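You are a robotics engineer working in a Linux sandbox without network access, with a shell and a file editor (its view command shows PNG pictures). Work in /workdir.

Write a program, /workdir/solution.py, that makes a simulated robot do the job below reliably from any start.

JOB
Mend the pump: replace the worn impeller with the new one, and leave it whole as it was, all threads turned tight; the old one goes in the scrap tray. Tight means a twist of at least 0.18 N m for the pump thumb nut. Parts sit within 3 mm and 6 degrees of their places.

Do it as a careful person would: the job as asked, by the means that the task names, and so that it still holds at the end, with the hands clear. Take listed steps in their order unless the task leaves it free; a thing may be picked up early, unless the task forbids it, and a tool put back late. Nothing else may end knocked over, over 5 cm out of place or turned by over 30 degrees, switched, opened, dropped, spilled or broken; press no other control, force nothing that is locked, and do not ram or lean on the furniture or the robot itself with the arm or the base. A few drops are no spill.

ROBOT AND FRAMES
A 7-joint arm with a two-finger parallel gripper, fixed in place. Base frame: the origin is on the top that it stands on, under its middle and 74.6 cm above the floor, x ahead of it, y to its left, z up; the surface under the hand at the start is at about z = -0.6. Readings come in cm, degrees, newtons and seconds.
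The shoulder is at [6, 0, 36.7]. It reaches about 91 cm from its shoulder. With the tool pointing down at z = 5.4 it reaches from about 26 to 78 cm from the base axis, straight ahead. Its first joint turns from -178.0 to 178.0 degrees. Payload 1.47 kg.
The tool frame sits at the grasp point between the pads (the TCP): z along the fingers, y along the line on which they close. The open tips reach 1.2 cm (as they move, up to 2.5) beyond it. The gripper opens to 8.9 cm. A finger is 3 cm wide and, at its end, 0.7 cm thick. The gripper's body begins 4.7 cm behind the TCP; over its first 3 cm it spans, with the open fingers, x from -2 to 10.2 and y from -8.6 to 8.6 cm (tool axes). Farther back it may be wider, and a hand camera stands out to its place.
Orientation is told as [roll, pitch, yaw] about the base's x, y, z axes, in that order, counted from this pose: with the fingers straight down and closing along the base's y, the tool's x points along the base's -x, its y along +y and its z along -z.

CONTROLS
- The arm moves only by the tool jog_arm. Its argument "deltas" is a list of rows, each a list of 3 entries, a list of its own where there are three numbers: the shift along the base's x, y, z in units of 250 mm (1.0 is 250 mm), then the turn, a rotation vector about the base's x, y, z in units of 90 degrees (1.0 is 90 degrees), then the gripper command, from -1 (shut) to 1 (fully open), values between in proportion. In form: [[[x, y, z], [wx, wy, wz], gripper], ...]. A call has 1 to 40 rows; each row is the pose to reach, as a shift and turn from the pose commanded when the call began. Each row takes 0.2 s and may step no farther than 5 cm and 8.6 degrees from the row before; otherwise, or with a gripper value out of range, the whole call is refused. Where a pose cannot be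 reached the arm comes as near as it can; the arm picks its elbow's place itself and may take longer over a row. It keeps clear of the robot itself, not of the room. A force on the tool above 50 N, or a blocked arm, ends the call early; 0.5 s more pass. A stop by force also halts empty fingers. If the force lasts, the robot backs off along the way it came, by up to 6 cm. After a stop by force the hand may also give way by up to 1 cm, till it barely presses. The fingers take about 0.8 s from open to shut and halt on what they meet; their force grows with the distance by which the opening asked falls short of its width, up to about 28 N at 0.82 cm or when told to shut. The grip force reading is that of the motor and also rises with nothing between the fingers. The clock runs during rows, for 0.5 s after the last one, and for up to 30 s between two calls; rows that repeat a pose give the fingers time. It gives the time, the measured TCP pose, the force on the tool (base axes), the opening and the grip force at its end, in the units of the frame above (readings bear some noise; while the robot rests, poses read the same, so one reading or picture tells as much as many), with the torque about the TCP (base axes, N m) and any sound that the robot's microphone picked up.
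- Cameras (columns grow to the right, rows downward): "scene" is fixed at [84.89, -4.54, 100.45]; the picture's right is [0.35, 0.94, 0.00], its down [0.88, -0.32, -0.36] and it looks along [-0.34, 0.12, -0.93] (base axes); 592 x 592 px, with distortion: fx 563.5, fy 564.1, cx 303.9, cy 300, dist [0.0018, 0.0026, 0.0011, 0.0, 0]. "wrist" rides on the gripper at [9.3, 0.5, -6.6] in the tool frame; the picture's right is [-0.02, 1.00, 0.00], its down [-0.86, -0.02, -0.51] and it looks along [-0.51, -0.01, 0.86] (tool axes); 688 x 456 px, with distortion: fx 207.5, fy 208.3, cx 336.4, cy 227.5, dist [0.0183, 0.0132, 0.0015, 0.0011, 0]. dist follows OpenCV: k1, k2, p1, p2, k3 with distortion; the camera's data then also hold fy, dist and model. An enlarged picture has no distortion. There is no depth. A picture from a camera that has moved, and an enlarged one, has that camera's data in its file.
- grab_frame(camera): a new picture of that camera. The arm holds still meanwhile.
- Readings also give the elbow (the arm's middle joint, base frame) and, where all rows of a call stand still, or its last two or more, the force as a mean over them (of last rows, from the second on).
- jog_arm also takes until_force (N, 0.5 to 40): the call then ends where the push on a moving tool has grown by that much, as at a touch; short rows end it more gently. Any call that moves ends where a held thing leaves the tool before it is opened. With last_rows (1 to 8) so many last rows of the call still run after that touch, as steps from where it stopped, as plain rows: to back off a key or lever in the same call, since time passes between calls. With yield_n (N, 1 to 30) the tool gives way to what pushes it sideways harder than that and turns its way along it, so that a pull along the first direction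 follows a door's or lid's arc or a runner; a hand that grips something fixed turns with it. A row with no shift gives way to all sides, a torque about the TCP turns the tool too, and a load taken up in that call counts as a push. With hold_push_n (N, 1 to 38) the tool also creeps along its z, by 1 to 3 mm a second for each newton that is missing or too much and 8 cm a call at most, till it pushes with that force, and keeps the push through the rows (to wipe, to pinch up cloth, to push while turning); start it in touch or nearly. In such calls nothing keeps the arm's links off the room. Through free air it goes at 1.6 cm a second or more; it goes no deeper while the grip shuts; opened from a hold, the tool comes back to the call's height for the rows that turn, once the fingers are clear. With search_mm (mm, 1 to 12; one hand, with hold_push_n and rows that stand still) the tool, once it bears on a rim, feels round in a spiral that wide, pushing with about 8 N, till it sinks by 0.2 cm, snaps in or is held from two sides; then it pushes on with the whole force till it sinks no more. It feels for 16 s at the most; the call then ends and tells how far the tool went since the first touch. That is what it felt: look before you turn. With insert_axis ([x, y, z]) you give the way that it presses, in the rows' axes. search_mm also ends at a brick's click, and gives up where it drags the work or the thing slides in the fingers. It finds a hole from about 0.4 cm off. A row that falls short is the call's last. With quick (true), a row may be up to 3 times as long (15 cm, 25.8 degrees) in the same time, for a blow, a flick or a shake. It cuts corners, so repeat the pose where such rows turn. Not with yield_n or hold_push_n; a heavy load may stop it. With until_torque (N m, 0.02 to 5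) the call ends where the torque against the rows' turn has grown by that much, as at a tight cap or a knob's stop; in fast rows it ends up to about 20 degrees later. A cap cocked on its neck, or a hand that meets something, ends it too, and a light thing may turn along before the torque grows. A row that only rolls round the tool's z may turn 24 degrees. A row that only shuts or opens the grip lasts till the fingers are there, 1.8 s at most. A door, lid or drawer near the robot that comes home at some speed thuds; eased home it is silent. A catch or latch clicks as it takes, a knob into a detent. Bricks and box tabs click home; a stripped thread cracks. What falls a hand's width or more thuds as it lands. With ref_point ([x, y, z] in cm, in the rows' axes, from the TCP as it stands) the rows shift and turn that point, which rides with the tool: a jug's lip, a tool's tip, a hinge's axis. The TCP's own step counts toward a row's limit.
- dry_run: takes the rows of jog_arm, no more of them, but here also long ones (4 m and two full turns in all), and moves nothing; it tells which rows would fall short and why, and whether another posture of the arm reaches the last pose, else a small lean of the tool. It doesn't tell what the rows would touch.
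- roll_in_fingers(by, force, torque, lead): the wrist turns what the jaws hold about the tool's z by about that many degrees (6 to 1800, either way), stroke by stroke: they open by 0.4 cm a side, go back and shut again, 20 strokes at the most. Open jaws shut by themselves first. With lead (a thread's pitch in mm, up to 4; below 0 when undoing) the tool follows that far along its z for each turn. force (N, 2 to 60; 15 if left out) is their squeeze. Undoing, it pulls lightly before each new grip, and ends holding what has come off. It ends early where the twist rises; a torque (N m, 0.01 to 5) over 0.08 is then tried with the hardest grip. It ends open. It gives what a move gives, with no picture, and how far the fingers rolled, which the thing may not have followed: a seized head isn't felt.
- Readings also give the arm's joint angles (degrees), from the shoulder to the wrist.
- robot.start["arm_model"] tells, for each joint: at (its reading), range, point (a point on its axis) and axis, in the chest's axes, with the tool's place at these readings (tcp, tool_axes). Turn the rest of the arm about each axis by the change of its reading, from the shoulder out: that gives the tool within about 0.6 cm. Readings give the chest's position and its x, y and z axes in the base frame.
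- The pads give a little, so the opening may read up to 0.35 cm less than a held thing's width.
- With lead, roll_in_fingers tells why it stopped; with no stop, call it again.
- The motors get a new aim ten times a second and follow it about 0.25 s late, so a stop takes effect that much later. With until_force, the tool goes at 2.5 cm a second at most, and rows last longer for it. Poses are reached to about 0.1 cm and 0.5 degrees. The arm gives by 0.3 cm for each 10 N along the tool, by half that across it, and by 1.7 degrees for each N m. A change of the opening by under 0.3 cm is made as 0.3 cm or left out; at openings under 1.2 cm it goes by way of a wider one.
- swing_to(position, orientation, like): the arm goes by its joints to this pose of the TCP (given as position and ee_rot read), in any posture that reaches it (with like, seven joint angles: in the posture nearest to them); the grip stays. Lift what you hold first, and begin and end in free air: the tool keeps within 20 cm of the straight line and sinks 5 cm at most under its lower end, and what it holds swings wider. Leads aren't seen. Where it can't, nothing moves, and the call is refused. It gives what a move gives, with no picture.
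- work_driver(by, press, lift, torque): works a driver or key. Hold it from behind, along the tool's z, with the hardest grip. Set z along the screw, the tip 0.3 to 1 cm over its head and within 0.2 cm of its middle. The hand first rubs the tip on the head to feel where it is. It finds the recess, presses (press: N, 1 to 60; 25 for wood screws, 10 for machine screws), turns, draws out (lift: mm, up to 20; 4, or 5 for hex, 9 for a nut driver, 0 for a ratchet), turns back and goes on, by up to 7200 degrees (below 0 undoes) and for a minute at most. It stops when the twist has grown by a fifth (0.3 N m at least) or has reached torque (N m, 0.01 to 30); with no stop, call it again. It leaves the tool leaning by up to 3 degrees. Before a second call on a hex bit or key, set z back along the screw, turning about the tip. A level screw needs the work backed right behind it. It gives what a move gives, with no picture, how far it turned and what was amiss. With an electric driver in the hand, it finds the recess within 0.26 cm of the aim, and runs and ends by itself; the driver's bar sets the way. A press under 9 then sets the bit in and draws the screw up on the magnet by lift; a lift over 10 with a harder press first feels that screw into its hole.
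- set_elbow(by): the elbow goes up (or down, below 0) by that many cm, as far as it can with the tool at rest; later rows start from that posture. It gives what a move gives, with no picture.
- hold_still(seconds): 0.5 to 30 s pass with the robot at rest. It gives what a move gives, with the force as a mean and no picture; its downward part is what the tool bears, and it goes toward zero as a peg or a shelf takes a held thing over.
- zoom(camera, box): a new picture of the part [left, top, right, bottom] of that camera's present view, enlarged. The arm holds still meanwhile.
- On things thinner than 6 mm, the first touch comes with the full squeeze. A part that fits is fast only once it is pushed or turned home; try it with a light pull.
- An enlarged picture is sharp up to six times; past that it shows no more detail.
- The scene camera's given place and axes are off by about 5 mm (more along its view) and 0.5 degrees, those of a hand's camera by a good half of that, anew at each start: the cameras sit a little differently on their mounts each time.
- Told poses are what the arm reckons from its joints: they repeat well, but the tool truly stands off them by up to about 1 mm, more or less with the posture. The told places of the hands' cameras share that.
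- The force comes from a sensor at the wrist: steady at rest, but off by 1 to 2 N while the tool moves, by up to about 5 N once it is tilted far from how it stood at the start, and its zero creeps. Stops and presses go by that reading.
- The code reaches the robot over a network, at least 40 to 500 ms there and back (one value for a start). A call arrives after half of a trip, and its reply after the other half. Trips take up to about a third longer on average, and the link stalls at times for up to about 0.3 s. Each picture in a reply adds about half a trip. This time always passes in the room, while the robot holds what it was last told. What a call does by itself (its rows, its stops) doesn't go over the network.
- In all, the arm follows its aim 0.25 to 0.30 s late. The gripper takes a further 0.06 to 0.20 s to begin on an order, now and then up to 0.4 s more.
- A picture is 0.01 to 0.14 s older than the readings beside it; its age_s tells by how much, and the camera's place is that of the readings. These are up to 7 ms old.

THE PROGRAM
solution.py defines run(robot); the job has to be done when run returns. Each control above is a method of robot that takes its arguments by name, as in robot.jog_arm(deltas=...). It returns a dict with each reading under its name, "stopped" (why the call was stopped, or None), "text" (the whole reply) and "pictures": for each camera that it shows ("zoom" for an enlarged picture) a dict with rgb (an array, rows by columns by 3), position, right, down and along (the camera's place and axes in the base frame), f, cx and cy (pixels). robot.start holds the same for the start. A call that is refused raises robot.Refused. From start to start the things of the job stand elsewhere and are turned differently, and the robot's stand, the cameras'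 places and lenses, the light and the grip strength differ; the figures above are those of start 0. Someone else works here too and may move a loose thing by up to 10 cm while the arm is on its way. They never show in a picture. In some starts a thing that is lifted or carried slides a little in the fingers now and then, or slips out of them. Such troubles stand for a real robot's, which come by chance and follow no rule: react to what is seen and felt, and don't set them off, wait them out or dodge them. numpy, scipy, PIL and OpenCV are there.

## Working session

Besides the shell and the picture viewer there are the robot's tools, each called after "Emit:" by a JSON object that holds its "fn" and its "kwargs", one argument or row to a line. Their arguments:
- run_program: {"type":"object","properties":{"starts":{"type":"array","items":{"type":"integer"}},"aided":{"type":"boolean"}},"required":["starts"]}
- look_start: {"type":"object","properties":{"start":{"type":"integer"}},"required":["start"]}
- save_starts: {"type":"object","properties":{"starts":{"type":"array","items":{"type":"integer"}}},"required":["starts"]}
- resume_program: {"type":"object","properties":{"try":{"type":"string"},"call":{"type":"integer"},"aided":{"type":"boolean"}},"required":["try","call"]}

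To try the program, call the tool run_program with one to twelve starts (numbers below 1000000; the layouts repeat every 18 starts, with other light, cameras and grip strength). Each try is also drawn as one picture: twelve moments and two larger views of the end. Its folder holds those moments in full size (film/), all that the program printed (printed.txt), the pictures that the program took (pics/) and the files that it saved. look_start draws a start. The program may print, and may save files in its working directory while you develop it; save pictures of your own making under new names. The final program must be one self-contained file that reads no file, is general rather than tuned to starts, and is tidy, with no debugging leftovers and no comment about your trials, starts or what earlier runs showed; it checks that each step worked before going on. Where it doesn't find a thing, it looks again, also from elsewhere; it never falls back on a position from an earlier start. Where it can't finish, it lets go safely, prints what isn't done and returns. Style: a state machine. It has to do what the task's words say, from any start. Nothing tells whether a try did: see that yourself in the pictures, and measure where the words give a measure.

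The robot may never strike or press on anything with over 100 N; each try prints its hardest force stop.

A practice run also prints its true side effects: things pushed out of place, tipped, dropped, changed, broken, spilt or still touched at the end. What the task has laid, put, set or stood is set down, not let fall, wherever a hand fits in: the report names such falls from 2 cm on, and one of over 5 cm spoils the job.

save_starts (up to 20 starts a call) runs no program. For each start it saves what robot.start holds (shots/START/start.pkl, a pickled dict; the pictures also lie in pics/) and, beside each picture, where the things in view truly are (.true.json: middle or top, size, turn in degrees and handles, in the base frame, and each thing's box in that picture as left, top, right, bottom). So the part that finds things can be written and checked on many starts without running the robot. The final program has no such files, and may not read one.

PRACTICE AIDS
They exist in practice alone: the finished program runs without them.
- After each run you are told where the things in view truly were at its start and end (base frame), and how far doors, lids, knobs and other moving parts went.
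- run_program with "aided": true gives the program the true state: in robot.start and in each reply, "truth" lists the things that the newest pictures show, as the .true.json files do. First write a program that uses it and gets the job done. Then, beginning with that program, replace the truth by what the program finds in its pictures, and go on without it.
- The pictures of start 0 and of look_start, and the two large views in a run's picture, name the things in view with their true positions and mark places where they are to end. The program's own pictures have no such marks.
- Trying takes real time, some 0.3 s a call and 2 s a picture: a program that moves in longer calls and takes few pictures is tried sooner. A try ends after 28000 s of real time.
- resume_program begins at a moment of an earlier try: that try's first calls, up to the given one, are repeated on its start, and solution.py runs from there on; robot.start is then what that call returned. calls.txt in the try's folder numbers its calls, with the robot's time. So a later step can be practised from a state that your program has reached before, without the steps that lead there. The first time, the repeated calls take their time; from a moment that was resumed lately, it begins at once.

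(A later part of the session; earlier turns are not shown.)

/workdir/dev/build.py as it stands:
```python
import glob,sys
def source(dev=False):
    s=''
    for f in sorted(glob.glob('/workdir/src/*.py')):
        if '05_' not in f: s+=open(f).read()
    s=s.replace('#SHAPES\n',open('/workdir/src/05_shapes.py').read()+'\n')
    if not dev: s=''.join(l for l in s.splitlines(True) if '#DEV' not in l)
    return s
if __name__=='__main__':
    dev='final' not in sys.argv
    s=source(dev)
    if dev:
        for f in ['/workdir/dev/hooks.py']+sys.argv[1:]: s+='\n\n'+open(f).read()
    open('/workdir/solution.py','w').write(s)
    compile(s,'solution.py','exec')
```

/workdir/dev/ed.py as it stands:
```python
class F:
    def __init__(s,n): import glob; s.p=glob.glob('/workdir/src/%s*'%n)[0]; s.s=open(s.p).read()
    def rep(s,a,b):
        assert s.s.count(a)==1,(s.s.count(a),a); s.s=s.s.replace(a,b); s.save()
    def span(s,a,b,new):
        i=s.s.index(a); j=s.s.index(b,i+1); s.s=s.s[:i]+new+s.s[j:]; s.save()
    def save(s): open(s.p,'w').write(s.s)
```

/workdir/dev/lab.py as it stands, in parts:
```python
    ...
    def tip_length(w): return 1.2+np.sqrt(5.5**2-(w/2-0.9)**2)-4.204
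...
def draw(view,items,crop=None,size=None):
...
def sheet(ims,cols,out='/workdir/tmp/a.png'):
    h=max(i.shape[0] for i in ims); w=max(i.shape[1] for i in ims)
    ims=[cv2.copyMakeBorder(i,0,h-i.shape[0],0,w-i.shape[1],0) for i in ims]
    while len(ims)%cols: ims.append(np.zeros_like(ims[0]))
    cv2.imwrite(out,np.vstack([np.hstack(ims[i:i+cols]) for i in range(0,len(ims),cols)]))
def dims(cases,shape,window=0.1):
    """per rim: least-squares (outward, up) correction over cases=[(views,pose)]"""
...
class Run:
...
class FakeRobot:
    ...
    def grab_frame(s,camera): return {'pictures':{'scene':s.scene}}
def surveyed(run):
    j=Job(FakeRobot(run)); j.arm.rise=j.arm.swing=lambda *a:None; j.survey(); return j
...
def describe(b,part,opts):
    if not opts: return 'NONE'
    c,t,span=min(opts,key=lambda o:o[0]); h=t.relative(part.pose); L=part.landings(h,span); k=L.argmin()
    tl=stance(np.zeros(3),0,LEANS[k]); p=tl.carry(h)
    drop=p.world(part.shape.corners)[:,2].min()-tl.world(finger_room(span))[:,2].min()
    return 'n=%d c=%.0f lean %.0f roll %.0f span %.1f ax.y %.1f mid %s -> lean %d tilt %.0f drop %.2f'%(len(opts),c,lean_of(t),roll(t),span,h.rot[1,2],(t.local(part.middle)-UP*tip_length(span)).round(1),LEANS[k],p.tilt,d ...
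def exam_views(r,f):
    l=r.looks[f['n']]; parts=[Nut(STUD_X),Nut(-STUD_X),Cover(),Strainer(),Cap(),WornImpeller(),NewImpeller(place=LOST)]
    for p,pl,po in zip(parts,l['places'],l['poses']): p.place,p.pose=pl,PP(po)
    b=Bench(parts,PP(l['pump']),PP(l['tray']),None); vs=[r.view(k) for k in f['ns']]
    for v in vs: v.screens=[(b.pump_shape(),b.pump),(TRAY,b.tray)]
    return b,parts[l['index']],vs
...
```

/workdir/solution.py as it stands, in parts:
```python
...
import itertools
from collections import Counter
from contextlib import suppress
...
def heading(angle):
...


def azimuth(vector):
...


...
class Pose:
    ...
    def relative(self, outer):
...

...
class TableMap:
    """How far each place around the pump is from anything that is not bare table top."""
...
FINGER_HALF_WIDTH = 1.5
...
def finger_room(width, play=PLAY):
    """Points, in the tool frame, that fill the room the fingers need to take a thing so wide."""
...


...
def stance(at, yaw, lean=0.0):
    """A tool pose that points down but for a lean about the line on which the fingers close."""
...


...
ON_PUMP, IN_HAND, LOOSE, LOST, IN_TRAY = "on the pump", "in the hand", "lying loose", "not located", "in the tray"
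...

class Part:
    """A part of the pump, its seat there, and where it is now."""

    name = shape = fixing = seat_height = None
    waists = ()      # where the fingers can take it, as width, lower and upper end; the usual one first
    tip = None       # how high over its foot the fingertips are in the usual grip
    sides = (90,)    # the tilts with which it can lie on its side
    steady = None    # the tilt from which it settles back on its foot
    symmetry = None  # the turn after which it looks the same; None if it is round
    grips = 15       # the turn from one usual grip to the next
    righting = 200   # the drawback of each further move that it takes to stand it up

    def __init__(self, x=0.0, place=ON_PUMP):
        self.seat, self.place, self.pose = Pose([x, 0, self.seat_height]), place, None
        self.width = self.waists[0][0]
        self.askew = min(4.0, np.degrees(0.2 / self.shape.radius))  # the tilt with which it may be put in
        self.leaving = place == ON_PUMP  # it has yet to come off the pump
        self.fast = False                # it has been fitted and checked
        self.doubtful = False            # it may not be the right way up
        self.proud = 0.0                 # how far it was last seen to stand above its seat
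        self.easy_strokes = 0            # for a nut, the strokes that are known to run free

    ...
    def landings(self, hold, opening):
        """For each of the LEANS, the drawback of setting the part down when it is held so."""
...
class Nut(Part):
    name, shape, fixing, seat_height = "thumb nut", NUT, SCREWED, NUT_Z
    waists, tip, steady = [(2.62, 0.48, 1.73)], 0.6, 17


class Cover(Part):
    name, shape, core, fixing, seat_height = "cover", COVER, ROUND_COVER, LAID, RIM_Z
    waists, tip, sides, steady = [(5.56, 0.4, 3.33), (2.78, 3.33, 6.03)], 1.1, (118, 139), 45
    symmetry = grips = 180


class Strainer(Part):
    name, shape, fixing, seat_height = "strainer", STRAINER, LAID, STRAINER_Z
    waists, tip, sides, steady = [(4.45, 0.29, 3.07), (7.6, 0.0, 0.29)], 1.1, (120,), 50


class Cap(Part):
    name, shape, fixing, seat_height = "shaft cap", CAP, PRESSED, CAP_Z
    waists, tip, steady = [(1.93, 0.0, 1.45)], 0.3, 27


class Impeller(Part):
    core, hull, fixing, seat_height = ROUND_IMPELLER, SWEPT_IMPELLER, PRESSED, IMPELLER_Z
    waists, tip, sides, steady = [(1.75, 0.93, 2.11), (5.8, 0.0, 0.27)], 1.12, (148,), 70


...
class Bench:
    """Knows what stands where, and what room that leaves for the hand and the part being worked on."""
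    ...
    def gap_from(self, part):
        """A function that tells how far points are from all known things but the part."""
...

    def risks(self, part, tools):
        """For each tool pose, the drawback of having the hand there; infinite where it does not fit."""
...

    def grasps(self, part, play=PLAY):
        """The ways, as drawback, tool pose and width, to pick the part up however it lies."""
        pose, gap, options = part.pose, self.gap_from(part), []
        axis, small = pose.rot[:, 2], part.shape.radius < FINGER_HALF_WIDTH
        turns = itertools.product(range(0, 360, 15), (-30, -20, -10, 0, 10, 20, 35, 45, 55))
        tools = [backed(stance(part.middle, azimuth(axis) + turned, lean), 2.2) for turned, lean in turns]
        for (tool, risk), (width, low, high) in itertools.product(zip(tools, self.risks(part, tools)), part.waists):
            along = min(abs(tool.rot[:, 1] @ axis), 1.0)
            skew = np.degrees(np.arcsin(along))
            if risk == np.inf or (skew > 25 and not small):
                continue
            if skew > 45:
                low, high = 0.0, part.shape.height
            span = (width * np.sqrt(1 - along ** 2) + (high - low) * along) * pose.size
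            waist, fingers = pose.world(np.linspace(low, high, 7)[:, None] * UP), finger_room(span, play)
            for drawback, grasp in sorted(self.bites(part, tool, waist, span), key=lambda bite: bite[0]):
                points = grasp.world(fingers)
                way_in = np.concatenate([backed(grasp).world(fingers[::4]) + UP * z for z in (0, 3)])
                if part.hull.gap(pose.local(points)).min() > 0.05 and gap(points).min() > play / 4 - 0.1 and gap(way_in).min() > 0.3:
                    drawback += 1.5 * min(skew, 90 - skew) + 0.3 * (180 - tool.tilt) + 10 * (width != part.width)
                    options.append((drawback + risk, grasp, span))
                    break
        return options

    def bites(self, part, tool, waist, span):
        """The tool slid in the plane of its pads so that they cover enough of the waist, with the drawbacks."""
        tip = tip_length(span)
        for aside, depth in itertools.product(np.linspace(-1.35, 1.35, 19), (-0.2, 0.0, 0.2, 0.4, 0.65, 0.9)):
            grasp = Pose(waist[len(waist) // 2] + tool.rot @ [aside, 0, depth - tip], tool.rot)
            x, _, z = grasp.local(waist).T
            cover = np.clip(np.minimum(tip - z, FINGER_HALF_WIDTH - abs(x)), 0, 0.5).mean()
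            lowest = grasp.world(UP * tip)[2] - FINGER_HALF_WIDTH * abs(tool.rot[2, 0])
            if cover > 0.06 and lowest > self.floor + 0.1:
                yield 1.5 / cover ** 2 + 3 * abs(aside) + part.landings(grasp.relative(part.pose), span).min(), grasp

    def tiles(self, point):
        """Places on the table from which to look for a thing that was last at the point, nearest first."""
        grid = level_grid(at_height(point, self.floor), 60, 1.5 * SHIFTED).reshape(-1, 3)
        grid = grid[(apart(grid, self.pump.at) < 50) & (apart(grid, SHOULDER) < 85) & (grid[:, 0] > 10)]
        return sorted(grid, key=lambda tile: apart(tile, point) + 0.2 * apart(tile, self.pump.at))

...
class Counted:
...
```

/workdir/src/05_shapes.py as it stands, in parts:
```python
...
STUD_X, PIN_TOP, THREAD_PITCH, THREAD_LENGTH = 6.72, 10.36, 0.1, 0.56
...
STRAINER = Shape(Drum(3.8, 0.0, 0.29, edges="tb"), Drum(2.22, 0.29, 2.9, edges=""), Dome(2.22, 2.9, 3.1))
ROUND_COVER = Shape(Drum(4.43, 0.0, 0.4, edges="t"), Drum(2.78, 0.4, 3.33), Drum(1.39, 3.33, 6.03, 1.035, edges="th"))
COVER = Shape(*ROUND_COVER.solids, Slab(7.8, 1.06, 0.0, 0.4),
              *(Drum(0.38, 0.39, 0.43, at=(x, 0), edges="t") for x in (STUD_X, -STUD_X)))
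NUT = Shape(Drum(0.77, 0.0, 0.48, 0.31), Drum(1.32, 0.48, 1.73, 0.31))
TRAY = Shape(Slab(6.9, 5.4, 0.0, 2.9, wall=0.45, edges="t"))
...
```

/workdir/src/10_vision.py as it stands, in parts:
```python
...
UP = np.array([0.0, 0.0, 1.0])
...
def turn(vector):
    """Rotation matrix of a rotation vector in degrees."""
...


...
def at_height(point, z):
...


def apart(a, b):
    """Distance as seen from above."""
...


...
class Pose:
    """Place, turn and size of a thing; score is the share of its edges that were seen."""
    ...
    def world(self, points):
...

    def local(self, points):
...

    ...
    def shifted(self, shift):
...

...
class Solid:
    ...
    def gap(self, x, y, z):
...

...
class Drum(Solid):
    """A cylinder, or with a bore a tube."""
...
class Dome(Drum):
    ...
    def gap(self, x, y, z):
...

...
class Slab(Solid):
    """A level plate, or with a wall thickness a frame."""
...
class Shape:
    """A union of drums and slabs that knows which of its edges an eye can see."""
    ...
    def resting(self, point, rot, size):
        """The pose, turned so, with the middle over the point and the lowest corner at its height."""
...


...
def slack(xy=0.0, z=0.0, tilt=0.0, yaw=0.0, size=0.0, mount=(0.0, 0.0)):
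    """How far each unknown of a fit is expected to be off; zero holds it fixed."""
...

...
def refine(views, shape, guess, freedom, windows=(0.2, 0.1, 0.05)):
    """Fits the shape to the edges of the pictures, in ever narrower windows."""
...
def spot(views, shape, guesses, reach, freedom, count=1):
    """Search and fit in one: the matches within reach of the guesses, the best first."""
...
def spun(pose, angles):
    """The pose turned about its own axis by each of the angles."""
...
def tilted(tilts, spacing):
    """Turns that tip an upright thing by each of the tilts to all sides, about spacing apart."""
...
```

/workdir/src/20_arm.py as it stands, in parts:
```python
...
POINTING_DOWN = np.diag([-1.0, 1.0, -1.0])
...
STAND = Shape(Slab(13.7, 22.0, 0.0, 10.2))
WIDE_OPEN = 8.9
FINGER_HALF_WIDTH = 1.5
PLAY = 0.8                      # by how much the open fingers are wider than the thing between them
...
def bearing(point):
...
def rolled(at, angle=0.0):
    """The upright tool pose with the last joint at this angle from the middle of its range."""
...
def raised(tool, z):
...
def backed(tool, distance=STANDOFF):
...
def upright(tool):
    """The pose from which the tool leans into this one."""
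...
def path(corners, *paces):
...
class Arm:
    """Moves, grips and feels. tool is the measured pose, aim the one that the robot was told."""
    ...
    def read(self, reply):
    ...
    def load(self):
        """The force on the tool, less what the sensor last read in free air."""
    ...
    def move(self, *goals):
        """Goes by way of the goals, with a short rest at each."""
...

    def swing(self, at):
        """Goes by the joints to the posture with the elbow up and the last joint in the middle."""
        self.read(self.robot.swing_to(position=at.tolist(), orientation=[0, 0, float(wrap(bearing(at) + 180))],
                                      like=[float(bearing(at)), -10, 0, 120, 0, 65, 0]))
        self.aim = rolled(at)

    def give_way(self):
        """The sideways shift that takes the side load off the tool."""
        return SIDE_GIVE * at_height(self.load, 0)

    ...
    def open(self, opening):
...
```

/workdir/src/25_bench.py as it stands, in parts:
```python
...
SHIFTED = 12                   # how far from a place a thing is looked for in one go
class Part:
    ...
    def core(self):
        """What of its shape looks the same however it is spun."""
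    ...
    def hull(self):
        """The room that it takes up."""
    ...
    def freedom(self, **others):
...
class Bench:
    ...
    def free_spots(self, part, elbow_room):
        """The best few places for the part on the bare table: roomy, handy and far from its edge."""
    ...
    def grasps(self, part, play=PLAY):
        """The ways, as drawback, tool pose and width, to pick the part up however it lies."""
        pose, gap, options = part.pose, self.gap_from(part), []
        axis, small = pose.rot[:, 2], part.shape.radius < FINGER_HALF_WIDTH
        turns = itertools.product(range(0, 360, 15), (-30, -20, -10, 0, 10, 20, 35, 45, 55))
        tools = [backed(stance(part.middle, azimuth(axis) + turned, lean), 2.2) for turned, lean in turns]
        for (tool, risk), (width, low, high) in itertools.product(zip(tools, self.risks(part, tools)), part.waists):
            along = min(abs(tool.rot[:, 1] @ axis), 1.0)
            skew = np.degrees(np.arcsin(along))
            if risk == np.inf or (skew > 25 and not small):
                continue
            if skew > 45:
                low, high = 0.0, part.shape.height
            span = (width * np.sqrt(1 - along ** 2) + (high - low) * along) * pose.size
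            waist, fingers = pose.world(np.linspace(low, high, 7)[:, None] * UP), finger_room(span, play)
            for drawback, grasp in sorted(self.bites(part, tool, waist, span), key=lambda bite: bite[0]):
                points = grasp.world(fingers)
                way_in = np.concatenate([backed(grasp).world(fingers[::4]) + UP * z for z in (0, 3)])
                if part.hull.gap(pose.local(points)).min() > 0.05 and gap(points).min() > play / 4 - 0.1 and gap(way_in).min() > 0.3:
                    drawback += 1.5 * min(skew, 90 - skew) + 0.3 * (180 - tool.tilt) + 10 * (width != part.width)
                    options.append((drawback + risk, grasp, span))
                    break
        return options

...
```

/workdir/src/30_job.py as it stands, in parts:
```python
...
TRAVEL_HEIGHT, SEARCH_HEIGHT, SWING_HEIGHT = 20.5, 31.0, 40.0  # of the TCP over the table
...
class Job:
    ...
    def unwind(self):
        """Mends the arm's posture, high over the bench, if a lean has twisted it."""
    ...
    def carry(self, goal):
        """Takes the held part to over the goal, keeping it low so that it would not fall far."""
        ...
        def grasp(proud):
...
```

Emit:
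{"fn": "resume_program", "kwargs": {
  "try": "018_start10",
  "call": 311,
  "aided": true
}}

```text
start 10: the program ran to its end; ended at 732 s after 6 calls; force stops 0; side effects: drainer cap is still touched; picture: runs/020_start10/film.png
truly, at the start (base frame, cm): drain pump middle [31.4, -32.0, 4.3], turned -64.0 degrees; new impeller middle [22.1, -8.1, 1.1], turned -121.0 degrees; lint strainer middle [30.7, -32.4, 9.1], turned -64.0 degrees; pump cover middle [30.7, -32.4, 11.1], turned -64.0 degrees; pump thumb nut middle [27.9, -26.5, 9.5], turned -26.0 degrees; pump thumb nut middle [33.6, -38.3, 9.5], turned 78.0 degrees; drainer scrap top [51.9, -48.5, -0.4], turned -25.0 degrees; pump leaflet middle [58.9, -1.3, 12.5], turned -47.0 degrees; spare part board middle [17.5, -9.2, -0.4], turned -58.0 degrees
truly, at the end (base frame, cm): drain pump middle [31.2, -31.8, 4.3], turned -64.0 degrees; new impeller middle [22.1, -8.1, 1.1], turned -121.0 degrees; lint strainer middle [33.8, -9.3, 0.7], turned -30.0 degrees; pump cover middle [59.9, -32.5, 2.2], turned -31.0 degrees; shaft cap middle [41.9, -20.6, 28.2], turned 102.0 degrees; pump thumb nut middle [38.8, -18.5, 0.1], turned 38.0 degrees; pump thumb nut middle [47.8, -30.4, 0.1], turned 56.0 degrees; worn impeller middle [30.5, -32.1, 7.3], turned -72.0 degrees; drainer scrap top [51.9, -48.5, -0.4], turned -25.0 degrees; pump leaflet middle [58.9, -1.3, 12.5], turned -47.0 degrees; spare part board middle [17.5, -9.2, -0.4], turned -58.0 degrees; scrap tray middle [51.9, -48.5, 0.7], turned -25.0 degrees
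[-159.  -36.  106.  100. -144.  -72.  110.] no; [-161.  -34.  110.  100. -147.  -71.   58.] no; [-161.  -33.  110.  100. -147.  -71.    0.] no;
```

```bash
cd /workdir && cat > tmp/e.py <<'EOF'
import sys; sys.path.insert(0,'dev')
from ed import F
f=F('20')
f.span("    def swing(self, at):","    def give_way(self):",'''    def tool_at(self, joints):
        """The tool's pose with the joints at these angles."""
        model = self.robot.start["arm_model"]
        tool = Pose(model["tcp"], np.transpose(model["tool_axes"]))
        for point, axis, angle in reversed([*zip(model["point"], model["axis"], joints - model["at"])]):
            rot = turn(angle * np.array(axis))
            tool = Pose(point + rot @ (tool.at - point), rot @ tool.rot)
        return tool.shifted(self.robot.start["chest position"])

    def swing_to(self, tool, joints):
        angles = Rotation.from_matrix(tool.rot @ POINTING_DOWN).as_euler("xyz", degrees=True)
        stopped = self.read(self.robot.swing_to(position=tool.at.tolist(), orientation=angles.tolist(),
                                                like=joints.tolist()))
        self.aim = self.tool if stopped else tool

    def swing(self, at):
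        """Goes by the joints, in stages if need be, to a posture with the elbow up and the wrist unwound."""
        posture = np.array([bearing(at), -10, 0, 120, 0, 70, 0])
        try:
            self.swing_to(rolled(at), posture)
        except self.robot.Refused:
            for joints in np.linspace(self.joints, posture, 5)[1:]:
                tool = self.tool_at(joints)
                self.swing_to(raised(tool, max(tool.at[2], at[2])), joints)

''')
EOF
python3 tmp/e.py; cat > tmp/x.py <<'EOF'
def run(robot):
    arm = Arm(robot); arm.asked = 0
    if 'arm_model' not in robot.start: robot.start['arm_model'] = MODEL
    pump = np.array([31.4, -32.0, 0])
    arm.swing(at_height((arm.tool.at + pump) / 2, 33))
    arm.move(rolled(at_height(pump, 30)))
EOF
python3 - <<'EOF'
import pickle
open('/workdir/tmp/x.py','a').write('MODEL = %r\n'%pickle.load(open('/workdir/shots/10/start.pkl','rb'))['arm_model'])
EOF
python3 dev/build.py tmp/x.py
```

```text
(no output)
```

Emit:
{"fn": "resume_program", "kwargs": {
  "try": "018_start10",
  "call": 311,
  "aided": true
}}

```text
start 10: the program crashed; ended at 729 s after 3 calls; force stops 0; side effects: drainer cap is still touched; picture: runs/021_start10/film.png
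truly, at the start (base frame, cm): drain pump middle [31.4, -32.0, 4.3], turned -64.0 degrees; new impeller middle [22.1, -8.1, 1.1], turned -121.0 degrees; lint strainer middle [30.7, -32.4, 9.1], turned -64.0 degrees; pump cover middle [30.7, -32.4, 11.1], turned -64.0 degrees; pump thumb nut middle [27.9, -26.5, 9.5], turned -26.0 degrees; pump thumb nut middle [33.6, -38.3, 9.5], turned 78.0 degrees; drainer scrap top [51.9, -48.5, -0.4], turned -25.0 degrees; pump leaflet middle [58.9, -1.3, 12.5], turned -47.0 degrees; spare part board middle [17.5, -9.2, -0.4], turned -58.0 degrees
truly, at the end (base frame, cm): drain pump middle [31.2, -31.8, 4.3], turned -64.0 degrees; new impeller middle [22.1, -8.1, 1.1], turned -121.0 degrees; lint strainer middle [33.8, -9.3, 0.7], turned -30.0 degrees; pump cover middle [59.9, -32.5, 2.2], turned -31.0 degrees; shaft cap middle [60.9, -23.4, 48.3], turned 154.0 degrees; pump thumb nut middle [38.8, -18.5, 0.1], turned 38.0 degrees; pump thumb nut middle [47.8, -30.4, 0.1], turned 56.0 degrees; worn impeller middle [30.5, -32.1, 7.3], turned -72.0 degrees; drainer scrap top [51.9, -48.5, -0.4], turned -25.0 degrees
Traceback (most recent call last):
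  File "solution.py", line 799, in swing
    self.swing_to(rolled(at), posture)
    ~~~~~~~~~~~~~^^^^^^^^^^^^^^^^^^^^^
  File "solution.py", line 791, in swing_to
    stopped = self.read(self.robot.swing_to(position=tool.at.tolist(), orientation=angles.tolist(),
                        ~~~~~~~~~~~~~~~~~~~^^^^^^^^^^^^^^^^^^^^^^^^^^^^^^^^^^^^^^^^^^^^^^^^^^^^^^^^
Refused: it found no way there; nothing moved

During handling of the above exception, another exception occurred:

Traceback (most recent call last):
  File "solution.py", line 1762, in run
    arm.swing(at_height((arm.tool.at + pump) / 2, 33))
    ~~~~~~~~~^^^^^^^^^^^^^^^^^^^^^^^^^^^^^^^^^^^^^^^^^
  File "solution.py", line 803, in swing
    self.swing_to(raised(tool, max(tool.at[2], at[2])), joints)
    ~~~~~~~~~~~~~^^^^^^^^^^^^^^^^^^^^^^^^^^^^^^^^^^^^^^^^^^^^^^
  File "solution.py", line 791, in swing_to
    stopped = self.read(self.robot.swing_to(position=tool.at.tolist(), orientation=angles.tolist(),
                        ~~~~~~~~~~~~~~~~~~~^^^^^^^^^^^^^^^^^^^^^^^^^^^^^^^^^^^^^^^^^^^^^^^^^^^^^^^^
Refused: it found no way there; nothing moved
```

```bash
cd /workdir && cut -c1-220 runs/021_start10/log.txt
```

```text
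   . 0 726.5 __init__<run [41.45, -19.94, 30.29] [0.2, -0.1, 136.7] F [0.5, 0.0, 0.0] T 0.01 w 1.84 J [-156  -45   95  102 -134  -78  152]
   . 0 728.7 swing_to<swing [59.78, -22.54, 49.99] [18.5, 58.5, 172.1] F [0.9, 0.1, -0.2] T -0.04 w 1.84 J [-127  -36   72  106 -101  -40  114]
```

```bash
cd /workdir && python3 - <<'EOF'
s=open('/workdir/tmp/x.py').read()
s='''def run(robot):
    arm = Arm(robot); arm.asked = 0
    if 'arm_model' not in robot.start: robot.start['arm_model'] = MODEL
    def t(j):
        j = np.array(j, float); tool = arm.tool_at(j)
        try: arm.swing_to(tool, j); print('ok', j, tool.at.round(), round(tool.tilt)); return True
        except robot.Refused as e: print('NO', j, tool.at.round(), round(tool.tilt), str(e)[:30]); return False
    t([-127, -36, 72, 106, -101, -40, 114])
    t([-97, -28, 47, 111, -67, -4, 76])
    t([-112, -32, 60, 108, -84, -22, 95])
    t([-97, -28, 47, 111, -67, -4, 76])
    t([-82, -23, 35, 113, -50, 14, 57])
    t([-68, -19, 24, 115, -33, 33, 38])
    t([-40, -10, 0, 120, 0, 70, 0])
'''+s[s.index('MODEL = '):]
open('/workdir/tmp/x.py','w').write(s)
EOF
python3 dev/build.py tmp/x.py
```

```text
(no output)
```

Emit:
{"fn": "resume_program", "kwargs": {
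  "try": "018_start10",
  "call": 311,
  "aided": true
}}

```text
start 10: the program ran to its end; ended at 736 s after 7 calls; force stops 0; side effects: drainer cap is still touched; picture: runs/022_start10/film.png
truly, at the start (base frame, cm): drain pump middle [31.4, -32.0, 4.3], turned -64.0 degrees; new impeller middle [22.1, -8.1, 1.1], turned -121.0 degrees; lint strainer middle [30.7, -32.4, 9.1], turned -64.0 degrees; pump cover middle [30.7, -32.4, 11.1], turned -64.0 degrees; pump thumb nut middle [27.9, -26.5, 9.5], turned -26.0 degrees; pump thumb nut middle [33.6, -38.3, 9.5], turned 78.0 degrees; drainer scrap top [51.9, -48.5, -0.4], turned -25.0 degrees; pump leaflet middle [58.9, -1.3, 12.5], turned -47.0 degrees; spare part board middle [17.5, -9.2, -0.4], turned -58.0 degrees
truly, at the end (base frame, cm): drain pump middle [31.2, -31.8, 4.3], turned -64.0 degrees; new impeller middle [22.1, -8.1, 1.1], turned -121.0 degrees; lint strainer middle [33.8, -9.3, 0.7], turned -30.0 degrees; pump cover middle [59.9, -32.5, 2.2], turned -31.0 degrees; shaft cap middle [38.0, -26.7, 35.2], turned -56.0 degrees; pump thumb nut middle [38.8, -18.5, 0.1], turned 38.0 degrees; pump thumb nut middle [47.8, -30.4, 0.1], turned 56.0 degrees; worn impeller middle [30.5, -32.1, 7.3], turned -72.0 degrees; drainer scrap top [51.9, -48.5, -0.4], turned -25.0 degrees; pump leaflet middle [58.9, -1.3, 12.5], turned -47.0 degrees; scrap tray middle [51.9, -48.5, 0.7], turned -25.0 degrees
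ok [-127.  -36.   72.  106. -101.  -40.  114.] [ 60. -22.  50.] 119
NO [-97. -28.  47. 111. -67.  -4.  76.] [ 55. -30.  71.] 91 it found no way there; nothing
ok [-112.  -32.   60.  108.  -84.  -22.   95.] [ 61. -24.  63.] 98
ok [-97. -28.  47. 111. -67.  -4.  76.] [ 55. -30.  71.] 91
ok [-82. -23.  35. 113. -50.  14.  57.] [ 49. -37.  70.] 100
ok [-68. -19.  24. 115. -33.  33.  38.] [ 44. -40.  61.] 121
ok [-40. -10.   0. 120.   0.  70.   0.] [ 39. -27.  37.] 180
```

```bash
cd /workdir && cat > tmp/e.py <<'EOF'
import sys; sys.path.insert(0,'dev')
from ed import F
F('20').rep("np.linspace(self.joints, posture, 5)[1:]","np.linspace(self.joints, posture, 11)[1:]")
f=F('30')
f.rep("""            arm.swing(at_height((arm.tool.at + self.bench.pump.at) / 2, self.bench.floor + SEARCH_HEIGHT + 3))
""","""            with suppress(self.robot.Refused):
                arm.swing(at_height((arm.tool.at + self.bench.pump.at) / 2, self.bench.floor + SEARCH_HEIGHT + 3))
""")
f.rep("""        self.carry(upright(arm.aim))
        self.unwind()
""","""        self.carry(upright(arm.aim))
""")
EOF
python3 tmp/e.py; cat > tmp/t.py <<'EOF'
exec(open('dev/lab.py').read())
r=Run('018_start3')
for f in r.fits:
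    if f['tag']=='tile':
        b,part,vs=exam_views(r,f); place=f['point']
        if apart(place,(46,10.8))>22: print('skip',place); continue
        t=time.time()
        guesses = [part.core.resting(place + UP * z, rot, b.pump.size) for z in (0, 0.6) for rot in tilted((0, *part.sides, 180), 15)]
        hints = spot(vs, part.core, guesses, SHIFTED, slack(xy=0.5, z=0.3, tilt=8), 24)
        print(f['n'],place,[(round(h.score,2),round(h.tilt),h.world(part.core.middle).round(1)) for h in hints[:3]],time.time()-t)
        sheet([draw(v,[(part.core,hints[0])],2,300) for v in vs],4)
print(COVER.resting(np.zeros(3),turn([0,139,0]),1).at, ROUND_COVER.resting(np.zeros(3),turn([0,139,0]),1).at)
EOF
python3 tmp/t.py
```

```text
skip [35.018 56.795 -0.785]
skip [35.014 56.703 -0.785]
skip [35.021 56.732 -0.785]
skip [30.974 57.795 -0.785]
344 [47.706 26.845 -0.785] [(np.float32(0.31), 134, array([49.7, 29.8,  3. ])), (np.float32(0.3), 139, array([53.4, 32.4,  3. ])), (np.float32(0.26), 141, array([36.8, 31.7,  2.6]))] 6.102162599563599
skip [65.706 26.845 -0.785]
skip [47.706 44.845 -0.785]
384 [47.706  8.845 -0.785] [(np.float32(0.47), 140, array([45.9, 11.2,  2.6])), (np.float32(0.29), 177, array([37.3, -2.7,  1.9])), (np.float32(0.28), 171, array([58.2, -1.5,  2.9]))] 5.916291236877441
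skip [29.706 26.845 -0.785]
skip [65.706 44.845 -0.785]
432 [65.706  8.845 -0.785] [(np.float32(0.3), 173, array([73.2, 19.7,  2.3])), (np.float32(0.29), 173, array([59. , -2.9,  2.7])), (np.float32(0.27), 138, array([66.2, -2.9,  3. ]))] 5.987936735153198
[-1.978  0.     5.463] [-1.978  0.     5.463]
```

View /workdir/runs/018_start3/film.png

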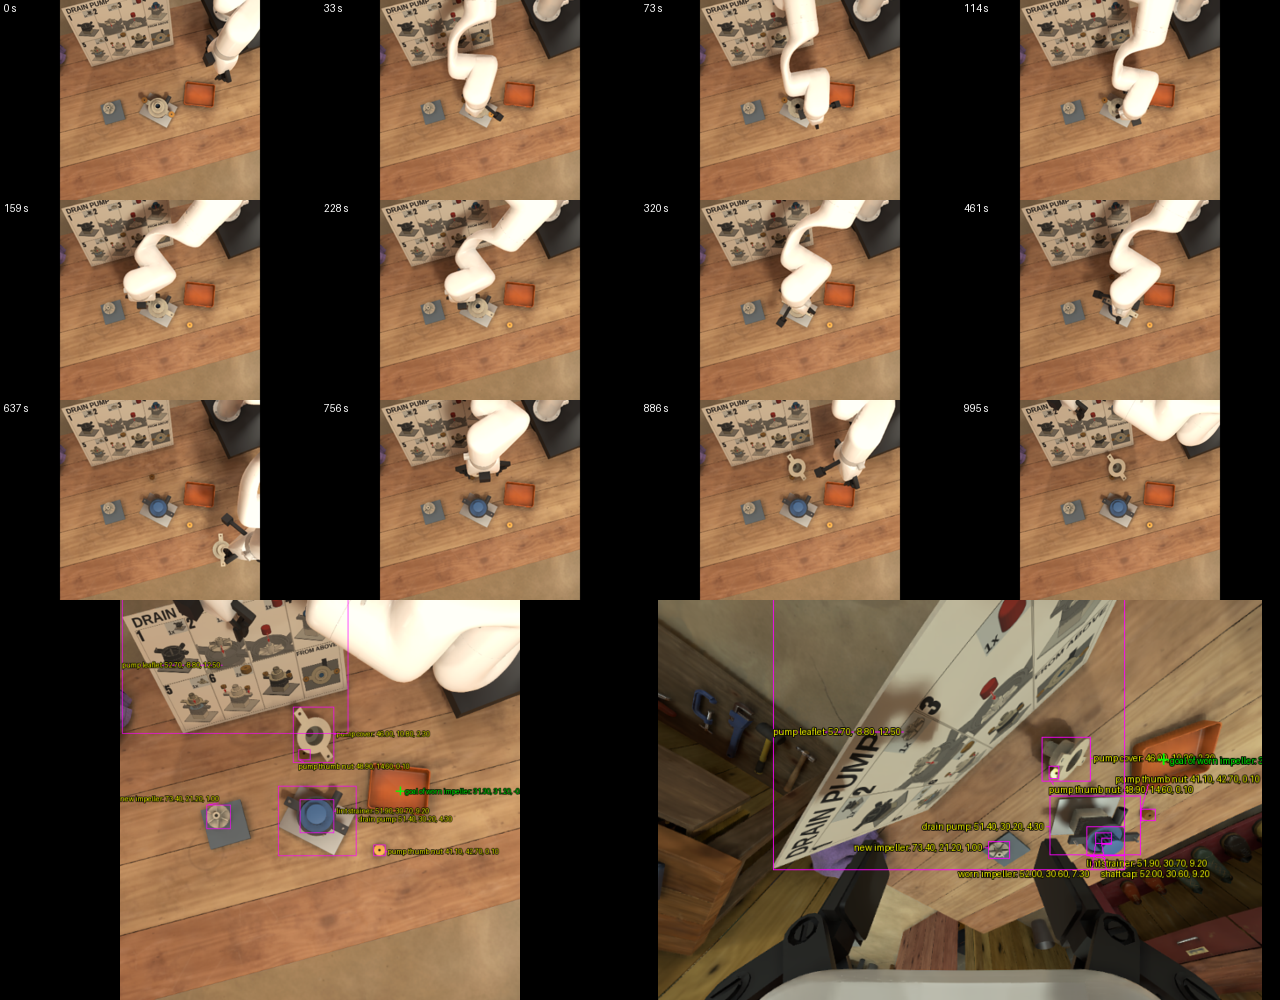

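```bash
cd /workdir && cat > tmp/t.py <<'EOF'
exec(open('dev/lab.py').read())
r=Run('018_start3')
f=[f for f in r.fits if f['tag']=='tile' and f['n']==384][0]
b,part,vs=exam_views(r,f); place=f['point']
RC=Shape(Drum(4.43, 0.0, 0.4, 2.42), Drum(2.78, 0.4, 3.0, 2.42, edges="bs"), Drum(2.78, 3.0, 3.33, 1.035), Drum(1.39, 3.33, 6.03, 1.035, edges="th"))
C=Shape(*RC.solids,*(Slab(2.0,1.06,0,0.4,at=(x,0)) for x in (5.8,-5.8)),*(Drum(0.38, -0.03, 0.43, at=(x, 0), edges="tb") for x in (STUD_X, -STUD_X)))
guesses = [RC.resting(place + UP * z, rot, b.pump.size) for z in (0, 0.6) for rot in tilted((0, *part.sides, 180), 15)]
hints = spot(vs, RC, guesses, SHIFTED, slack(xy=0.5, z=0.3, tilt=8), 24)
print([(round(h.score,2),round(h.tilt),h.world(part.core.middle).round(1)) for h in hints[:3]])
p=refine(vs,RC,hints[0],slack(xy=.5,z=.5,tilt=10)); print(p.score)
p=spot(vs,C,spun(p,range(0,180,3)),0.2,part.freedom(xy=0.3, z=0.3, tilt=3))[0]; print(p.score,p.tilt)
dims([(vs,p)],C,0.15)
pickle.dump(p.__dict__,open('tmp/cov.pkl','wb'))
sheet([draw(v,[(C,p)],1.2,400) for v in vs],4)
EOF
python3 tmp/t.py
```

```text
[(np.float32(0.66), 139, array([46. , 10.8,  2.2])), (np.float32(0.19), 145, array([45.9, 13.6,  2.4])), (np.float32(0.18), 134, array([37.3, -2.8,  2.3]))]
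0.70898724
0.81674755 138.84383641103497
rim p0 [4.256 1.23  0.4  ] n [0.961 0.278] N 94 d_out,d_z [-0.007  0.061] inl 0.81
rim p0 [4.256 1.23  0.   ] n [0.961 0.278] N 222 d_out,d_z [ 0.007 -0.029] inl 0.95
rim p0 [2.42 0.   0.  ] n [-1. -0.] N 172 d_out,d_z [ 0.057 -0.028] inl 1.00
rim p0 [2.78 0.   3.33] n [1. 0.] N 35 d_out,d_z [0.03  0.005] inl 0.89
rim p0 [1.035 0.    3.   ] n [-1. -0.] N 28 d_out,d_z [ 0.013 -0.054] inl 1.00
rim p0 [1.39 0.   6.03] n [1. 0.] N 36 d_out,d_z [-0.002  0.039] inl 0.89
rim p0 [7.5  1.06 0.4 ] n [0. 1.] N 9 d_out,d_z [ 0.033 -0.348] inl 0.78
rim p0 [ 4.667 -1.06   0.4  ] n [-0. -1.] N 10 d_out,d_z [-0.037  0.021] inl 0.70
rim p0 [ 7.8  -0.76  0.  ] n [1. 0.] N 16 d_out,d_z [-0.002  0.002] inl 1.00
rim p0 [7.5  1.06 0.  ] n [0. 1.] N 23 d_out,d_z [0.019 0.046] inl 0.91
rim p0 [ 4.667 -1.06   0.   ] n [-0. -1.] N 24 d_out,d_z [0.019 0.042] inl 0.96
rim p0 [-4.667  1.06   0.4  ] n [0. 1.] N 12 d_out,d_z [-0.071  0.175] inl 1.00
rim p0 [-7.8   0.76  0.4 ] n [-1.  0.] N 16 d_out,d_z [-0.158  0.134] inl 0.94
rim p0 [-7.5  -1.06  0.4 ] n [-0. -1.] N 12 d_out,d_z [-0.055  0.087] inl 1.00
rim p0 [-4.667  1.06   0.   ] n [0. 1.] N 24 d_out,d_z [0.011 0.012] inl 0.75
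rim p0 [-7.8   0.76  0.  ] n [-1.  0.] N 16 d_out,d_z [ 0.048 -0.039] inl 0.94
rim p0 [-7.5  -1.06  0.  ] n [-0. -1.] N 24 d_out,d_z [ 0.012 -0.036] inl 0.88
rim p0 [ 7.1   0.   -0.03] n [1. 0.] N 67 d_out,d_z [-0.039  0.017] inl 0.99
rim p0 [-6.34  0.   -0.03] n [1. 0.] N 72 d_out,d_z [-0.031  0.024] inl 0.93
```

View /workdir/tmp/a.png

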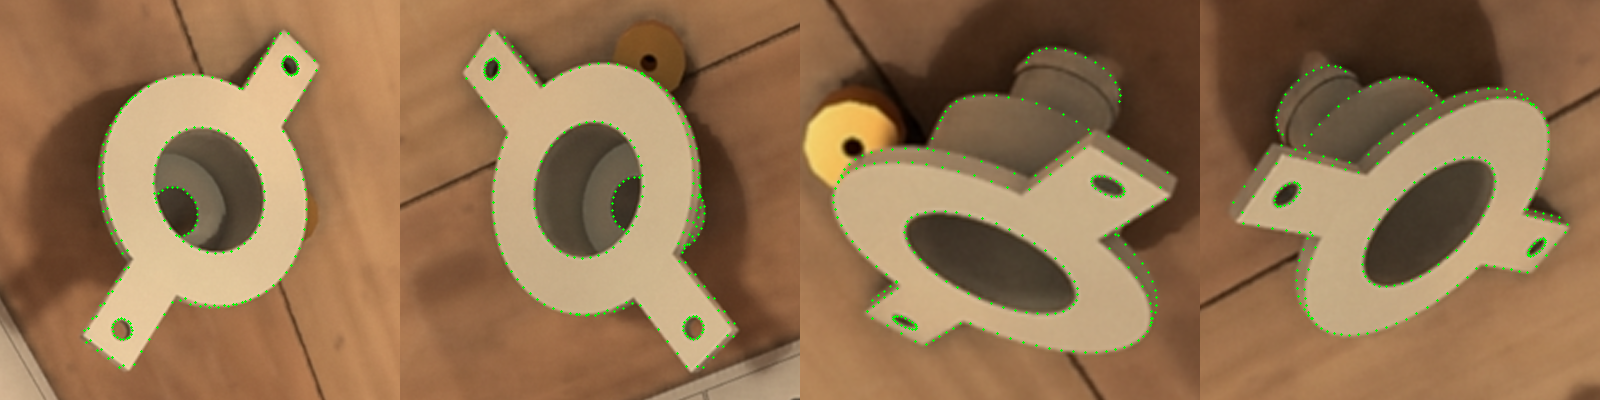

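```bash
cd /workdir && cat > tmp/e.py <<'EOF'
import sys; sys.path.insert(0,'dev')
from ed import F
F('05').span("ROUND_COVER = Shape","NUT = Shape","""ROUND_COVER = Shape(Drum(4.43, 0.0, 0.4, 2.47), Drum(2.78, 0.4, 2.96, 2.47), Drum(2.78, 2.96, 3.33, 1.035),
                    Drum(1.39, 3.33, 6.03, 1.035, edges="th"))
COVER = Shape(*ROUND_COVER.solids, *(Slab(2.0, 1.06, 0.0, 0.4, at=(x, 0)) for x in (5.8, -5.8)),
              *(Drum(0.38, -0.03, 0.43, at=(x, 0), edges="tb") for x in (STUD_X, -STUD_X)))
""")
F('20').rep("WIDE_OPEN = 8.9\n","PALM = Slab(6.1, 8.6, -12.0, -4.7, at=(4.1, 0))\nWIDE_OPEN = 8.9\n")
f=F('25')
f.span("                points = grasp.world(fingers)\n","                    drawback += 1.5 * min(skew","""                points, body = grasp.world(fingers), grasp.local(pose.world(part.shape.corners))
                way_in = np.concatenate([backed(grasp).world(fingers[::4]) + UP * z for z in (0, 3)])
                if (min(part.hull.gap(pose.local(points)).min(), PALM.gap(*body.T).min()) > 0.05
                        and gap(points).min() > play / 4 - 0.1 and gap(way_in).min() > 0.3):
""")
EOF
python3 tmp/e.py; cat > tmp/t.py <<'EOF'
exec(open('dev/lab.py').read())
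r=Run('018_start3')
f=[f for f in r.fits if f['tag']=='tile' and f['n']==384][0]
b,part,vs=exam_views(r,f); b.table=surveyed('018_start3').bench.table
part.pose=Pose(**pickle.load(open('tmp/cov.pkl','rb')))
print(describe(b,part,b.grasps(part)),describe(b,part,b.grasps(part,PLAY/2)))
at=b.free_spots(part,12)[0]; print(at)
for tilt,sp in ((138.8,0),(118,90)):
  for az in range(0,360,45):
    part.pose=COVER.resting(at,turn(UP*az)@turn([0,tilt,0])@turn(UP*sp),b.pump.size)
    print(tilt,az,describe(b,part,b.grasps(part) or b.grasps(part,PLAY/2)))
EOF
python3 tmp/t.py
```

```text
n=3 c=243 lean 35 roll -88 span 5.4 ax.y -0.0 mid [ 0.1 -0.   0.2] -> lean 55 tilt 119 drop -4.24 n=3 c=243 lean 35 roll -88 span 5.4 ax.y -0.0 mid [ 0.1 -0.   0.2] -> lean 55 tilt 119 drop -4.24
[61.999  9.658 -0.785]
138.8 0 n=3 c=246 lean 35 roll -10 span 5.4 ax.y -0.0 mid [ 0.1 -0.   0.2] -> lean 55 tilt 119 drop -4.24
138.8 45 n=5 c=292 lean 35 roll 36 span 5.4 ax.y -0.0 mid [ 0.1 -0.   0.2] -> lean 55 tilt 119 drop -4.24
138.8 90 n=5 c=296 lean 35 roll 82 span 5.4 ax.y 0.0 mid [ 0.1 -0.   0.2] -> lean 55 tilt 119 drop -4.24
138.8 135 n=3 c=287 lean 35 roll 126 span 5.4 ax.y -0.0 mid [0.1 0.  0.2] -> lean 55 tilt 119 drop -4.24
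138.8 180 n=1 c=414 lean -30 roll 154 span 3.1 ax.y -0.2 mid [-2.7  0.3 -0.9] -> lean -10 tilt 119 drop -3.77
138.8 225 n=2 c=396 lean -30 roll -143 span 2.7 ax.y 0.0 mid [-2.6 -0.  -0.9] -> lean -10 tilt 119 drop -3.82
138.8 270 n=5 c=243 lean 35 roll -101 span 5.4 ax.y 0.0 mid [ 0.1 -0.   0.2] -> lean 55 tilt 119 drop -4.24
138.8 315 n=5 c=242 lean 35 roll -56 span 5.4 ax.y -0.0 mid [0.1 0.  0.2] -> lean 55 tilt 119 drop -4.24
118 0 n=14 c=80 lean -20 roll -10 span 5.4 ax.y -0.0 mid [ 0.5  0.  -0.7] -> lean 55 tilt 43 drop -3.03
118 45 n=28 c=71 lean -30 roll 35 span 5.4 ax.y -0.0 mid [ 1.   0.  -0.7] -> lean 55 tilt 33 drop -2.40
118 90 n=43 c=72 lean -30 roll 80 span 5.4 ax.y 0.0 mid [ 1.  -0.  -0.7] -> lean 55 tilt 33 drop -2.40
118 135 n=40 c=74 lean -30 roll 125 span 5.4 ax.y -0.0 mid [ 1.  -0.  -0.7] -> lean 55 tilt 33 drop -2.40
118 180 n=33 c=79 lean 55 roll -10 span 5.4 ax.y 0.0 mid [-0.7 -0.  -1.2] -> lean -30 tilt 33 drop -2.72
118 225 n=41 c=119 lean -20 roll -145 span 5.4 ax.y 0.0 mid [ 0.5 -0.  -0.7] -> lean 55 tilt 43 drop -3.03
118 270 n=47 c=128 lean -20 roll -100 span 5.4 ax.y -0.0 mid [ 0.5  0.  -0.7] -> lean 55 tilt 43 drop -3.03
118 315 n=34 c=106 lean -20 roll -55 span 5.4 ax.y -0.0 mid [ 0.5  0.  -0.7] -> lean 55 tilt 43 drop -3.03
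```

```bash
cd /workdir && cat > tmp/e.py <<'EOF'
import sys; sys.path.insert(0,'dev')
from ed import F
F('00').rep("from collections import Counter","from collections import Counter, namedtuple")
f=F('25')
f.rep('''

class Part:
''','''
# A place where the fingers can take a part: its width, its lower and upper end, and how far off the axis it is.
Waist = namedtuple("Waist", "width low high x", defaults=[0.0])


class Part:
''')
f.rep("    waists = ()      # where the fingers can take it, as width, lower and upper end; the usual one first","    waists = ()      # the usual one first")
f.rep("self.waists[0][0]","self.waists[0].width")
f.rep("[(2.62, 0.48, 1.73)]","[Waist(2.62, 0.48, 1.73)]")
f.rep("    waists, tip, sides, steady = [(5.56, 0.4, 3.33), (2.78, 3.33, 6.03)], 1.1, (118, 139), 45","""    waists = [Waist(5.56, 0.4, 3.33), Waist(2.78, 3.33, 6.03), *(Waist(2.12, 0.0, 0.4, x) for x in (6.0, -6.0))]
    tip, sides, steady = 1.1, (118, 139), 60""")
f.rep("[(4.45, 0.29, 3.07), (7.6, 0.0, 0.29)]","[Waist(4.45, 0.29, 3.07), Waist(7.6, 0.0, 0.29)]")
f.rep("[(1.93, 0.0, 1.45)]","[Waist(1.93, 0.0, 1.45)]")
f.rep("[(1.75, 0.93, 2.11), (5.8, 0.0, 0.27)]","[Waist(1.75, 0.93, 2.11), Waist(5.8, 0.0, 0.27)]")
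f.span("    def grasps(self, part, play=PLAY):","    def tiles(self, point):",'''    def grasps(self, part, play=PLAY):
        """The ways, as drawback, tool pose and width, to pick the part up however it lies."""
        pose, gap, options = part.pose, self.gap_from(part), []

        def has_room(grasp, span):
            fingers, body = finger_room(span, play), grasp.local(pose.world(part.shape.corners))
            points = grasp.world(fingers)
            way_in = np.concatenate([backed(grasp).world(fingers[::4]) + UP * z for z in (0, 3)])
            return (min(part.hull.gap(pose.local(points)).min(), PALM.gap(*body.T).min()) > 0.05
                    and gap(points).min() > play / 4 - 0.1 and gap(way_in).min() > 0.3)

        turns = itertools.product(range(0, 360, 15), (-30, -20, -10, 0, 10, 20, 35, 45, 55))
        tools = [backed(stance(part.middle, azimuth(pose.rot[:, 2]) + turned, lean), 2.2) for turned, lean in turns]
        for tool, risk in zip(tools, self.risks(part, tools)):
            for waist in part.waists if risk < np.inf else ():
                for drawback, grasp, span in sorted(self.bites(part, tool, waist), key=lambda bite: bite[0]):
                    if has_room(grasp, span):
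                        options.append((drawback + risk, grasp, span))
                        break
        return options

    def bites(self, part, tool, waist):
        """The tool slid in the plane of its pads so that they cover enough of the waist, with drawback and width."""
        pose, (width, low, high, offset) = part.pose, waist
        skew = np.degrees(np.arcsin(min(abs(tool.rot[:, 1] @ pose.rot[:, 2]), 1.0)))
        if skew > 25 and part.shape.radius > FINGER_HALF_WIDTH:
            return
        if skew > 45:
            low, high = 0.0, part.shape.height
        span = heading(skew) @ [width, high - low, 0] * pose.size
        points, tip = pose.world(np.linspace([offset, 0, low], [offset, 0, high], 7)), tip_length(span)
        drawback = 1.5 * min(skew, 90 - skew) + 0.3 * (180 - tool.tilt) + 10 * (width != part.width) + 5 * abs(offset)
        for aside, depth in itertools.product(np.linspace(-1.35, 1.35, 19), (-0.2, 0.0, 0.2, 0.4, 0.65, 0.9)):
            grasp = Pose(points.mean(axis=0) + tool.rot @ [aside, 0, depth - tip], tool.rot)
            x, _, z = grasp.local(points).T
            cover = np.clip(np.minimum(tip - z, FINGER_HALF_WIDTH - abs(x)), 0, 0.5).mean()
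            lowest = grasp.world(UP * tip)[2] - FINGER_HALF_WIDTH * abs(tool.rot[2, 0])
            if cover > 0.06 and lowest > self.floor + 0.1:
                landing = part.landings(grasp.relative(pose), span).min()
                yield drawback + 1.5 / cover ** 2 + 3 * abs(aside) + landing, grasp, span

''')
EOF
python3 tmp/e.py; python3 tmp/t.py; cat > dev/resume.py <<'EOF'
# resume.py RUN LOOK_N [extra files]: dev build whose Job starts in 'regroup' with the state recorded at that look
import sys,os,base64,zlib
exec(open('/workdir/dev/lab.py').read())
run,n=sys.argv[1],int(sys.argv[2]); r=Run(run); l=dict(r.looks[n]); l.pop('truth')
T=surveyed(run).bench.table; st=run.split('start')[1]
sp=pickle.load(open('/workdir/shots/%d/start.pkl'%(int(st)%18),'rb'))
l['maps']=[(m*4).clip(0,255).astype('u1') for m in T.maps]; l['middle']=[f for f in r.fits if f['tag']=='pump'][1]['pose'][0]; l['model']=sp['arm_model']
open('/workdir/tmp/res.py','w').write('''import base64, zlib
STATE = pickle.loads(zlib.decompress(base64.b64decode(%r)))
def dev_begin(job, state):
    job.robot = job.arm.robot = Counted(job.robot); l = STATE
    T = TableMap.__new__(TableMap); T.maps = [m.astype('f4') / 4 for m in l['maps']]; T.middle = l['middle']
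    for k, (p, place, pose) in enumerate(zip(job.parts, l['places'], l['poses'])):
        p.place, p.pose = place, pose and Pose(*pose)
        p.leaving = l['places'][5] != IN_TRAY and l['index'] <= k < 6; p.fast = place == ON_PUMP and not p.leaving and k != l['index']
    job.bench = Bench(job.parts, Pose(*l['pump']), Pose(*l['tray']), T); job.mount = l['mount']; job.part = job.parts[l['index']]
    if l['hold']: job.hold = Pose(*l['hold']); job.arm.asked = 0; job.arm.holding = True
    return job.regroup
_run = run
def run(robot):
    robot.start.setdefault('arm_model', STATE['model'])
    robot.start['pictures'] = robot.grab_frame(camera='wrist')['pictures']
    _run(robot)
'''%base64.b64encode(zlib.compress(pickle.dumps(l))))
os.system('cd /workdir && python3 dev/build.py tmp/res.py '+' '.join(sys.argv[3:]))
EOF
cat > tmp/x.py <<'EOF'
PLAN=[[] for _ in range(7)]; STOP=2
STATE['poses'][2]=(np.array([46,10.8,0.]),)+STATE['poses'][2][1:]
EOF
python3 dev/resume.py 018_start3 320 dev/juggle.py tmp/x.py; ls -la solution.py
```

```text
n=50 c=194 lean -30 roll -81 span 2.1 ax.y -0.0 mid [0.7 0.  5.8] -> lean 55 tilt 54 drop -9.39 n=50 c=194 lean -30 roll -81 span 2.1 ax.y -0.0 mid [0.7 0.  5.8] -> lean 55 tilt 54 drop -9.39
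[61.999  9.658 -0.785]
138.8 0 n=24 c=246 lean 35 roll -10 span 5.4 ax.y -0.0 mid [0.1 0.  0.2] -> lean 55 tilt 119 drop -4.24
138.8 45 n=45 c=126 lean -30 roll 33 span 2.1 ax.y -0.0 mid [ 0.7 -0.   5.8] -> lean 55 tilt 54 drop -9.39
138.8 90 n=55 c=127 lean -30 roll 77 span 2.1 ax.y 0.0 mid [0.7 0.  5.8] -> lean 55 tilt 54 drop -9.39
138.8 135 n=48 c=128 lean -30 roll 122 span 2.1 ax.y -0.0 mid [ 0.7 -0.   5.8] -> lean 55 tilt 54 drop -9.39
138.8 180 n=27 c=134 lean 55 roll -11 span 2.1 ax.y 0.0 mid [-3.4  0.   4.9] -> lean -30 tilt 54 drop -9.68
138.8 225 n=42 c=183 lean -30 roll -143 span 2.1 ax.y 0.0 mid [0.7 0.  5.8] -> lean 55 tilt 54 drop -9.39
138.8 270 n=55 c=191 lean -30 roll -96 span 2.1 ax.y 0.0 mid [0.7 0.  5.8] -> lean 55 tilt 54 drop -9.39
138.8 315 n=51 c=170 lean -30 roll -52 span 2.1 ax.y -0.0 mid [0.7 0.  5.8] -> lean 55 tilt 54 drop -9.39
118 0 n=14 c=80 lean -20 roll -10 span 5.4 ax.y -0.0 mid [ 0.5  0.  -0.7] -> lean 55 tilt 43 drop -3.03
118 45 n=28 c=71 lean -30 roll 35 span 5.4 ax.y -0.0 mid [ 1.   0.  -0.7] -> lean 55 tilt 33 drop -2.40
118 90 n=43 c=72 lean -30 roll 80 span 5.4 ax.y 0.0 mid [ 1.  -0.  -0.7] -> lean 55 tilt 33 drop -2.40
118 135 n=40 c=74 lean -30 roll 125 span 5.4 ax.y -0.0 mid [ 1.  -0.  -0.7] -> lean 55 tilt 33 drop -2.40
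118 180 n=33 c=79 lean 55 roll -10 span 5.4 ax.y 0.0 mid [-0.7  0.  -1.2] -> lean -30 tilt 33 drop -2.72
118 225 n=41 c=118 lean -10 roll -145 span 5.4 ax.y 0.0 mid [-0.1 -0.  -0.6] -> lean 55 tilt 53 drop -3.79
118 270 n=47 c=124 lean -10 roll -99 span 5.4 ax.y 0.0 mid [-0.1  0.  -0.6] -> lean 55 tilt 53 drop -3.79
118 315 n=34 c=106 lean -20 roll -55 span 5.4 ax.y -0.0 mid [ 0.5  0.  -0.7] -> lean 55 tilt 43 drop -3.03
-rw-r--r-- 1 agent agent 136779 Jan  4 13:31 solution.py
```

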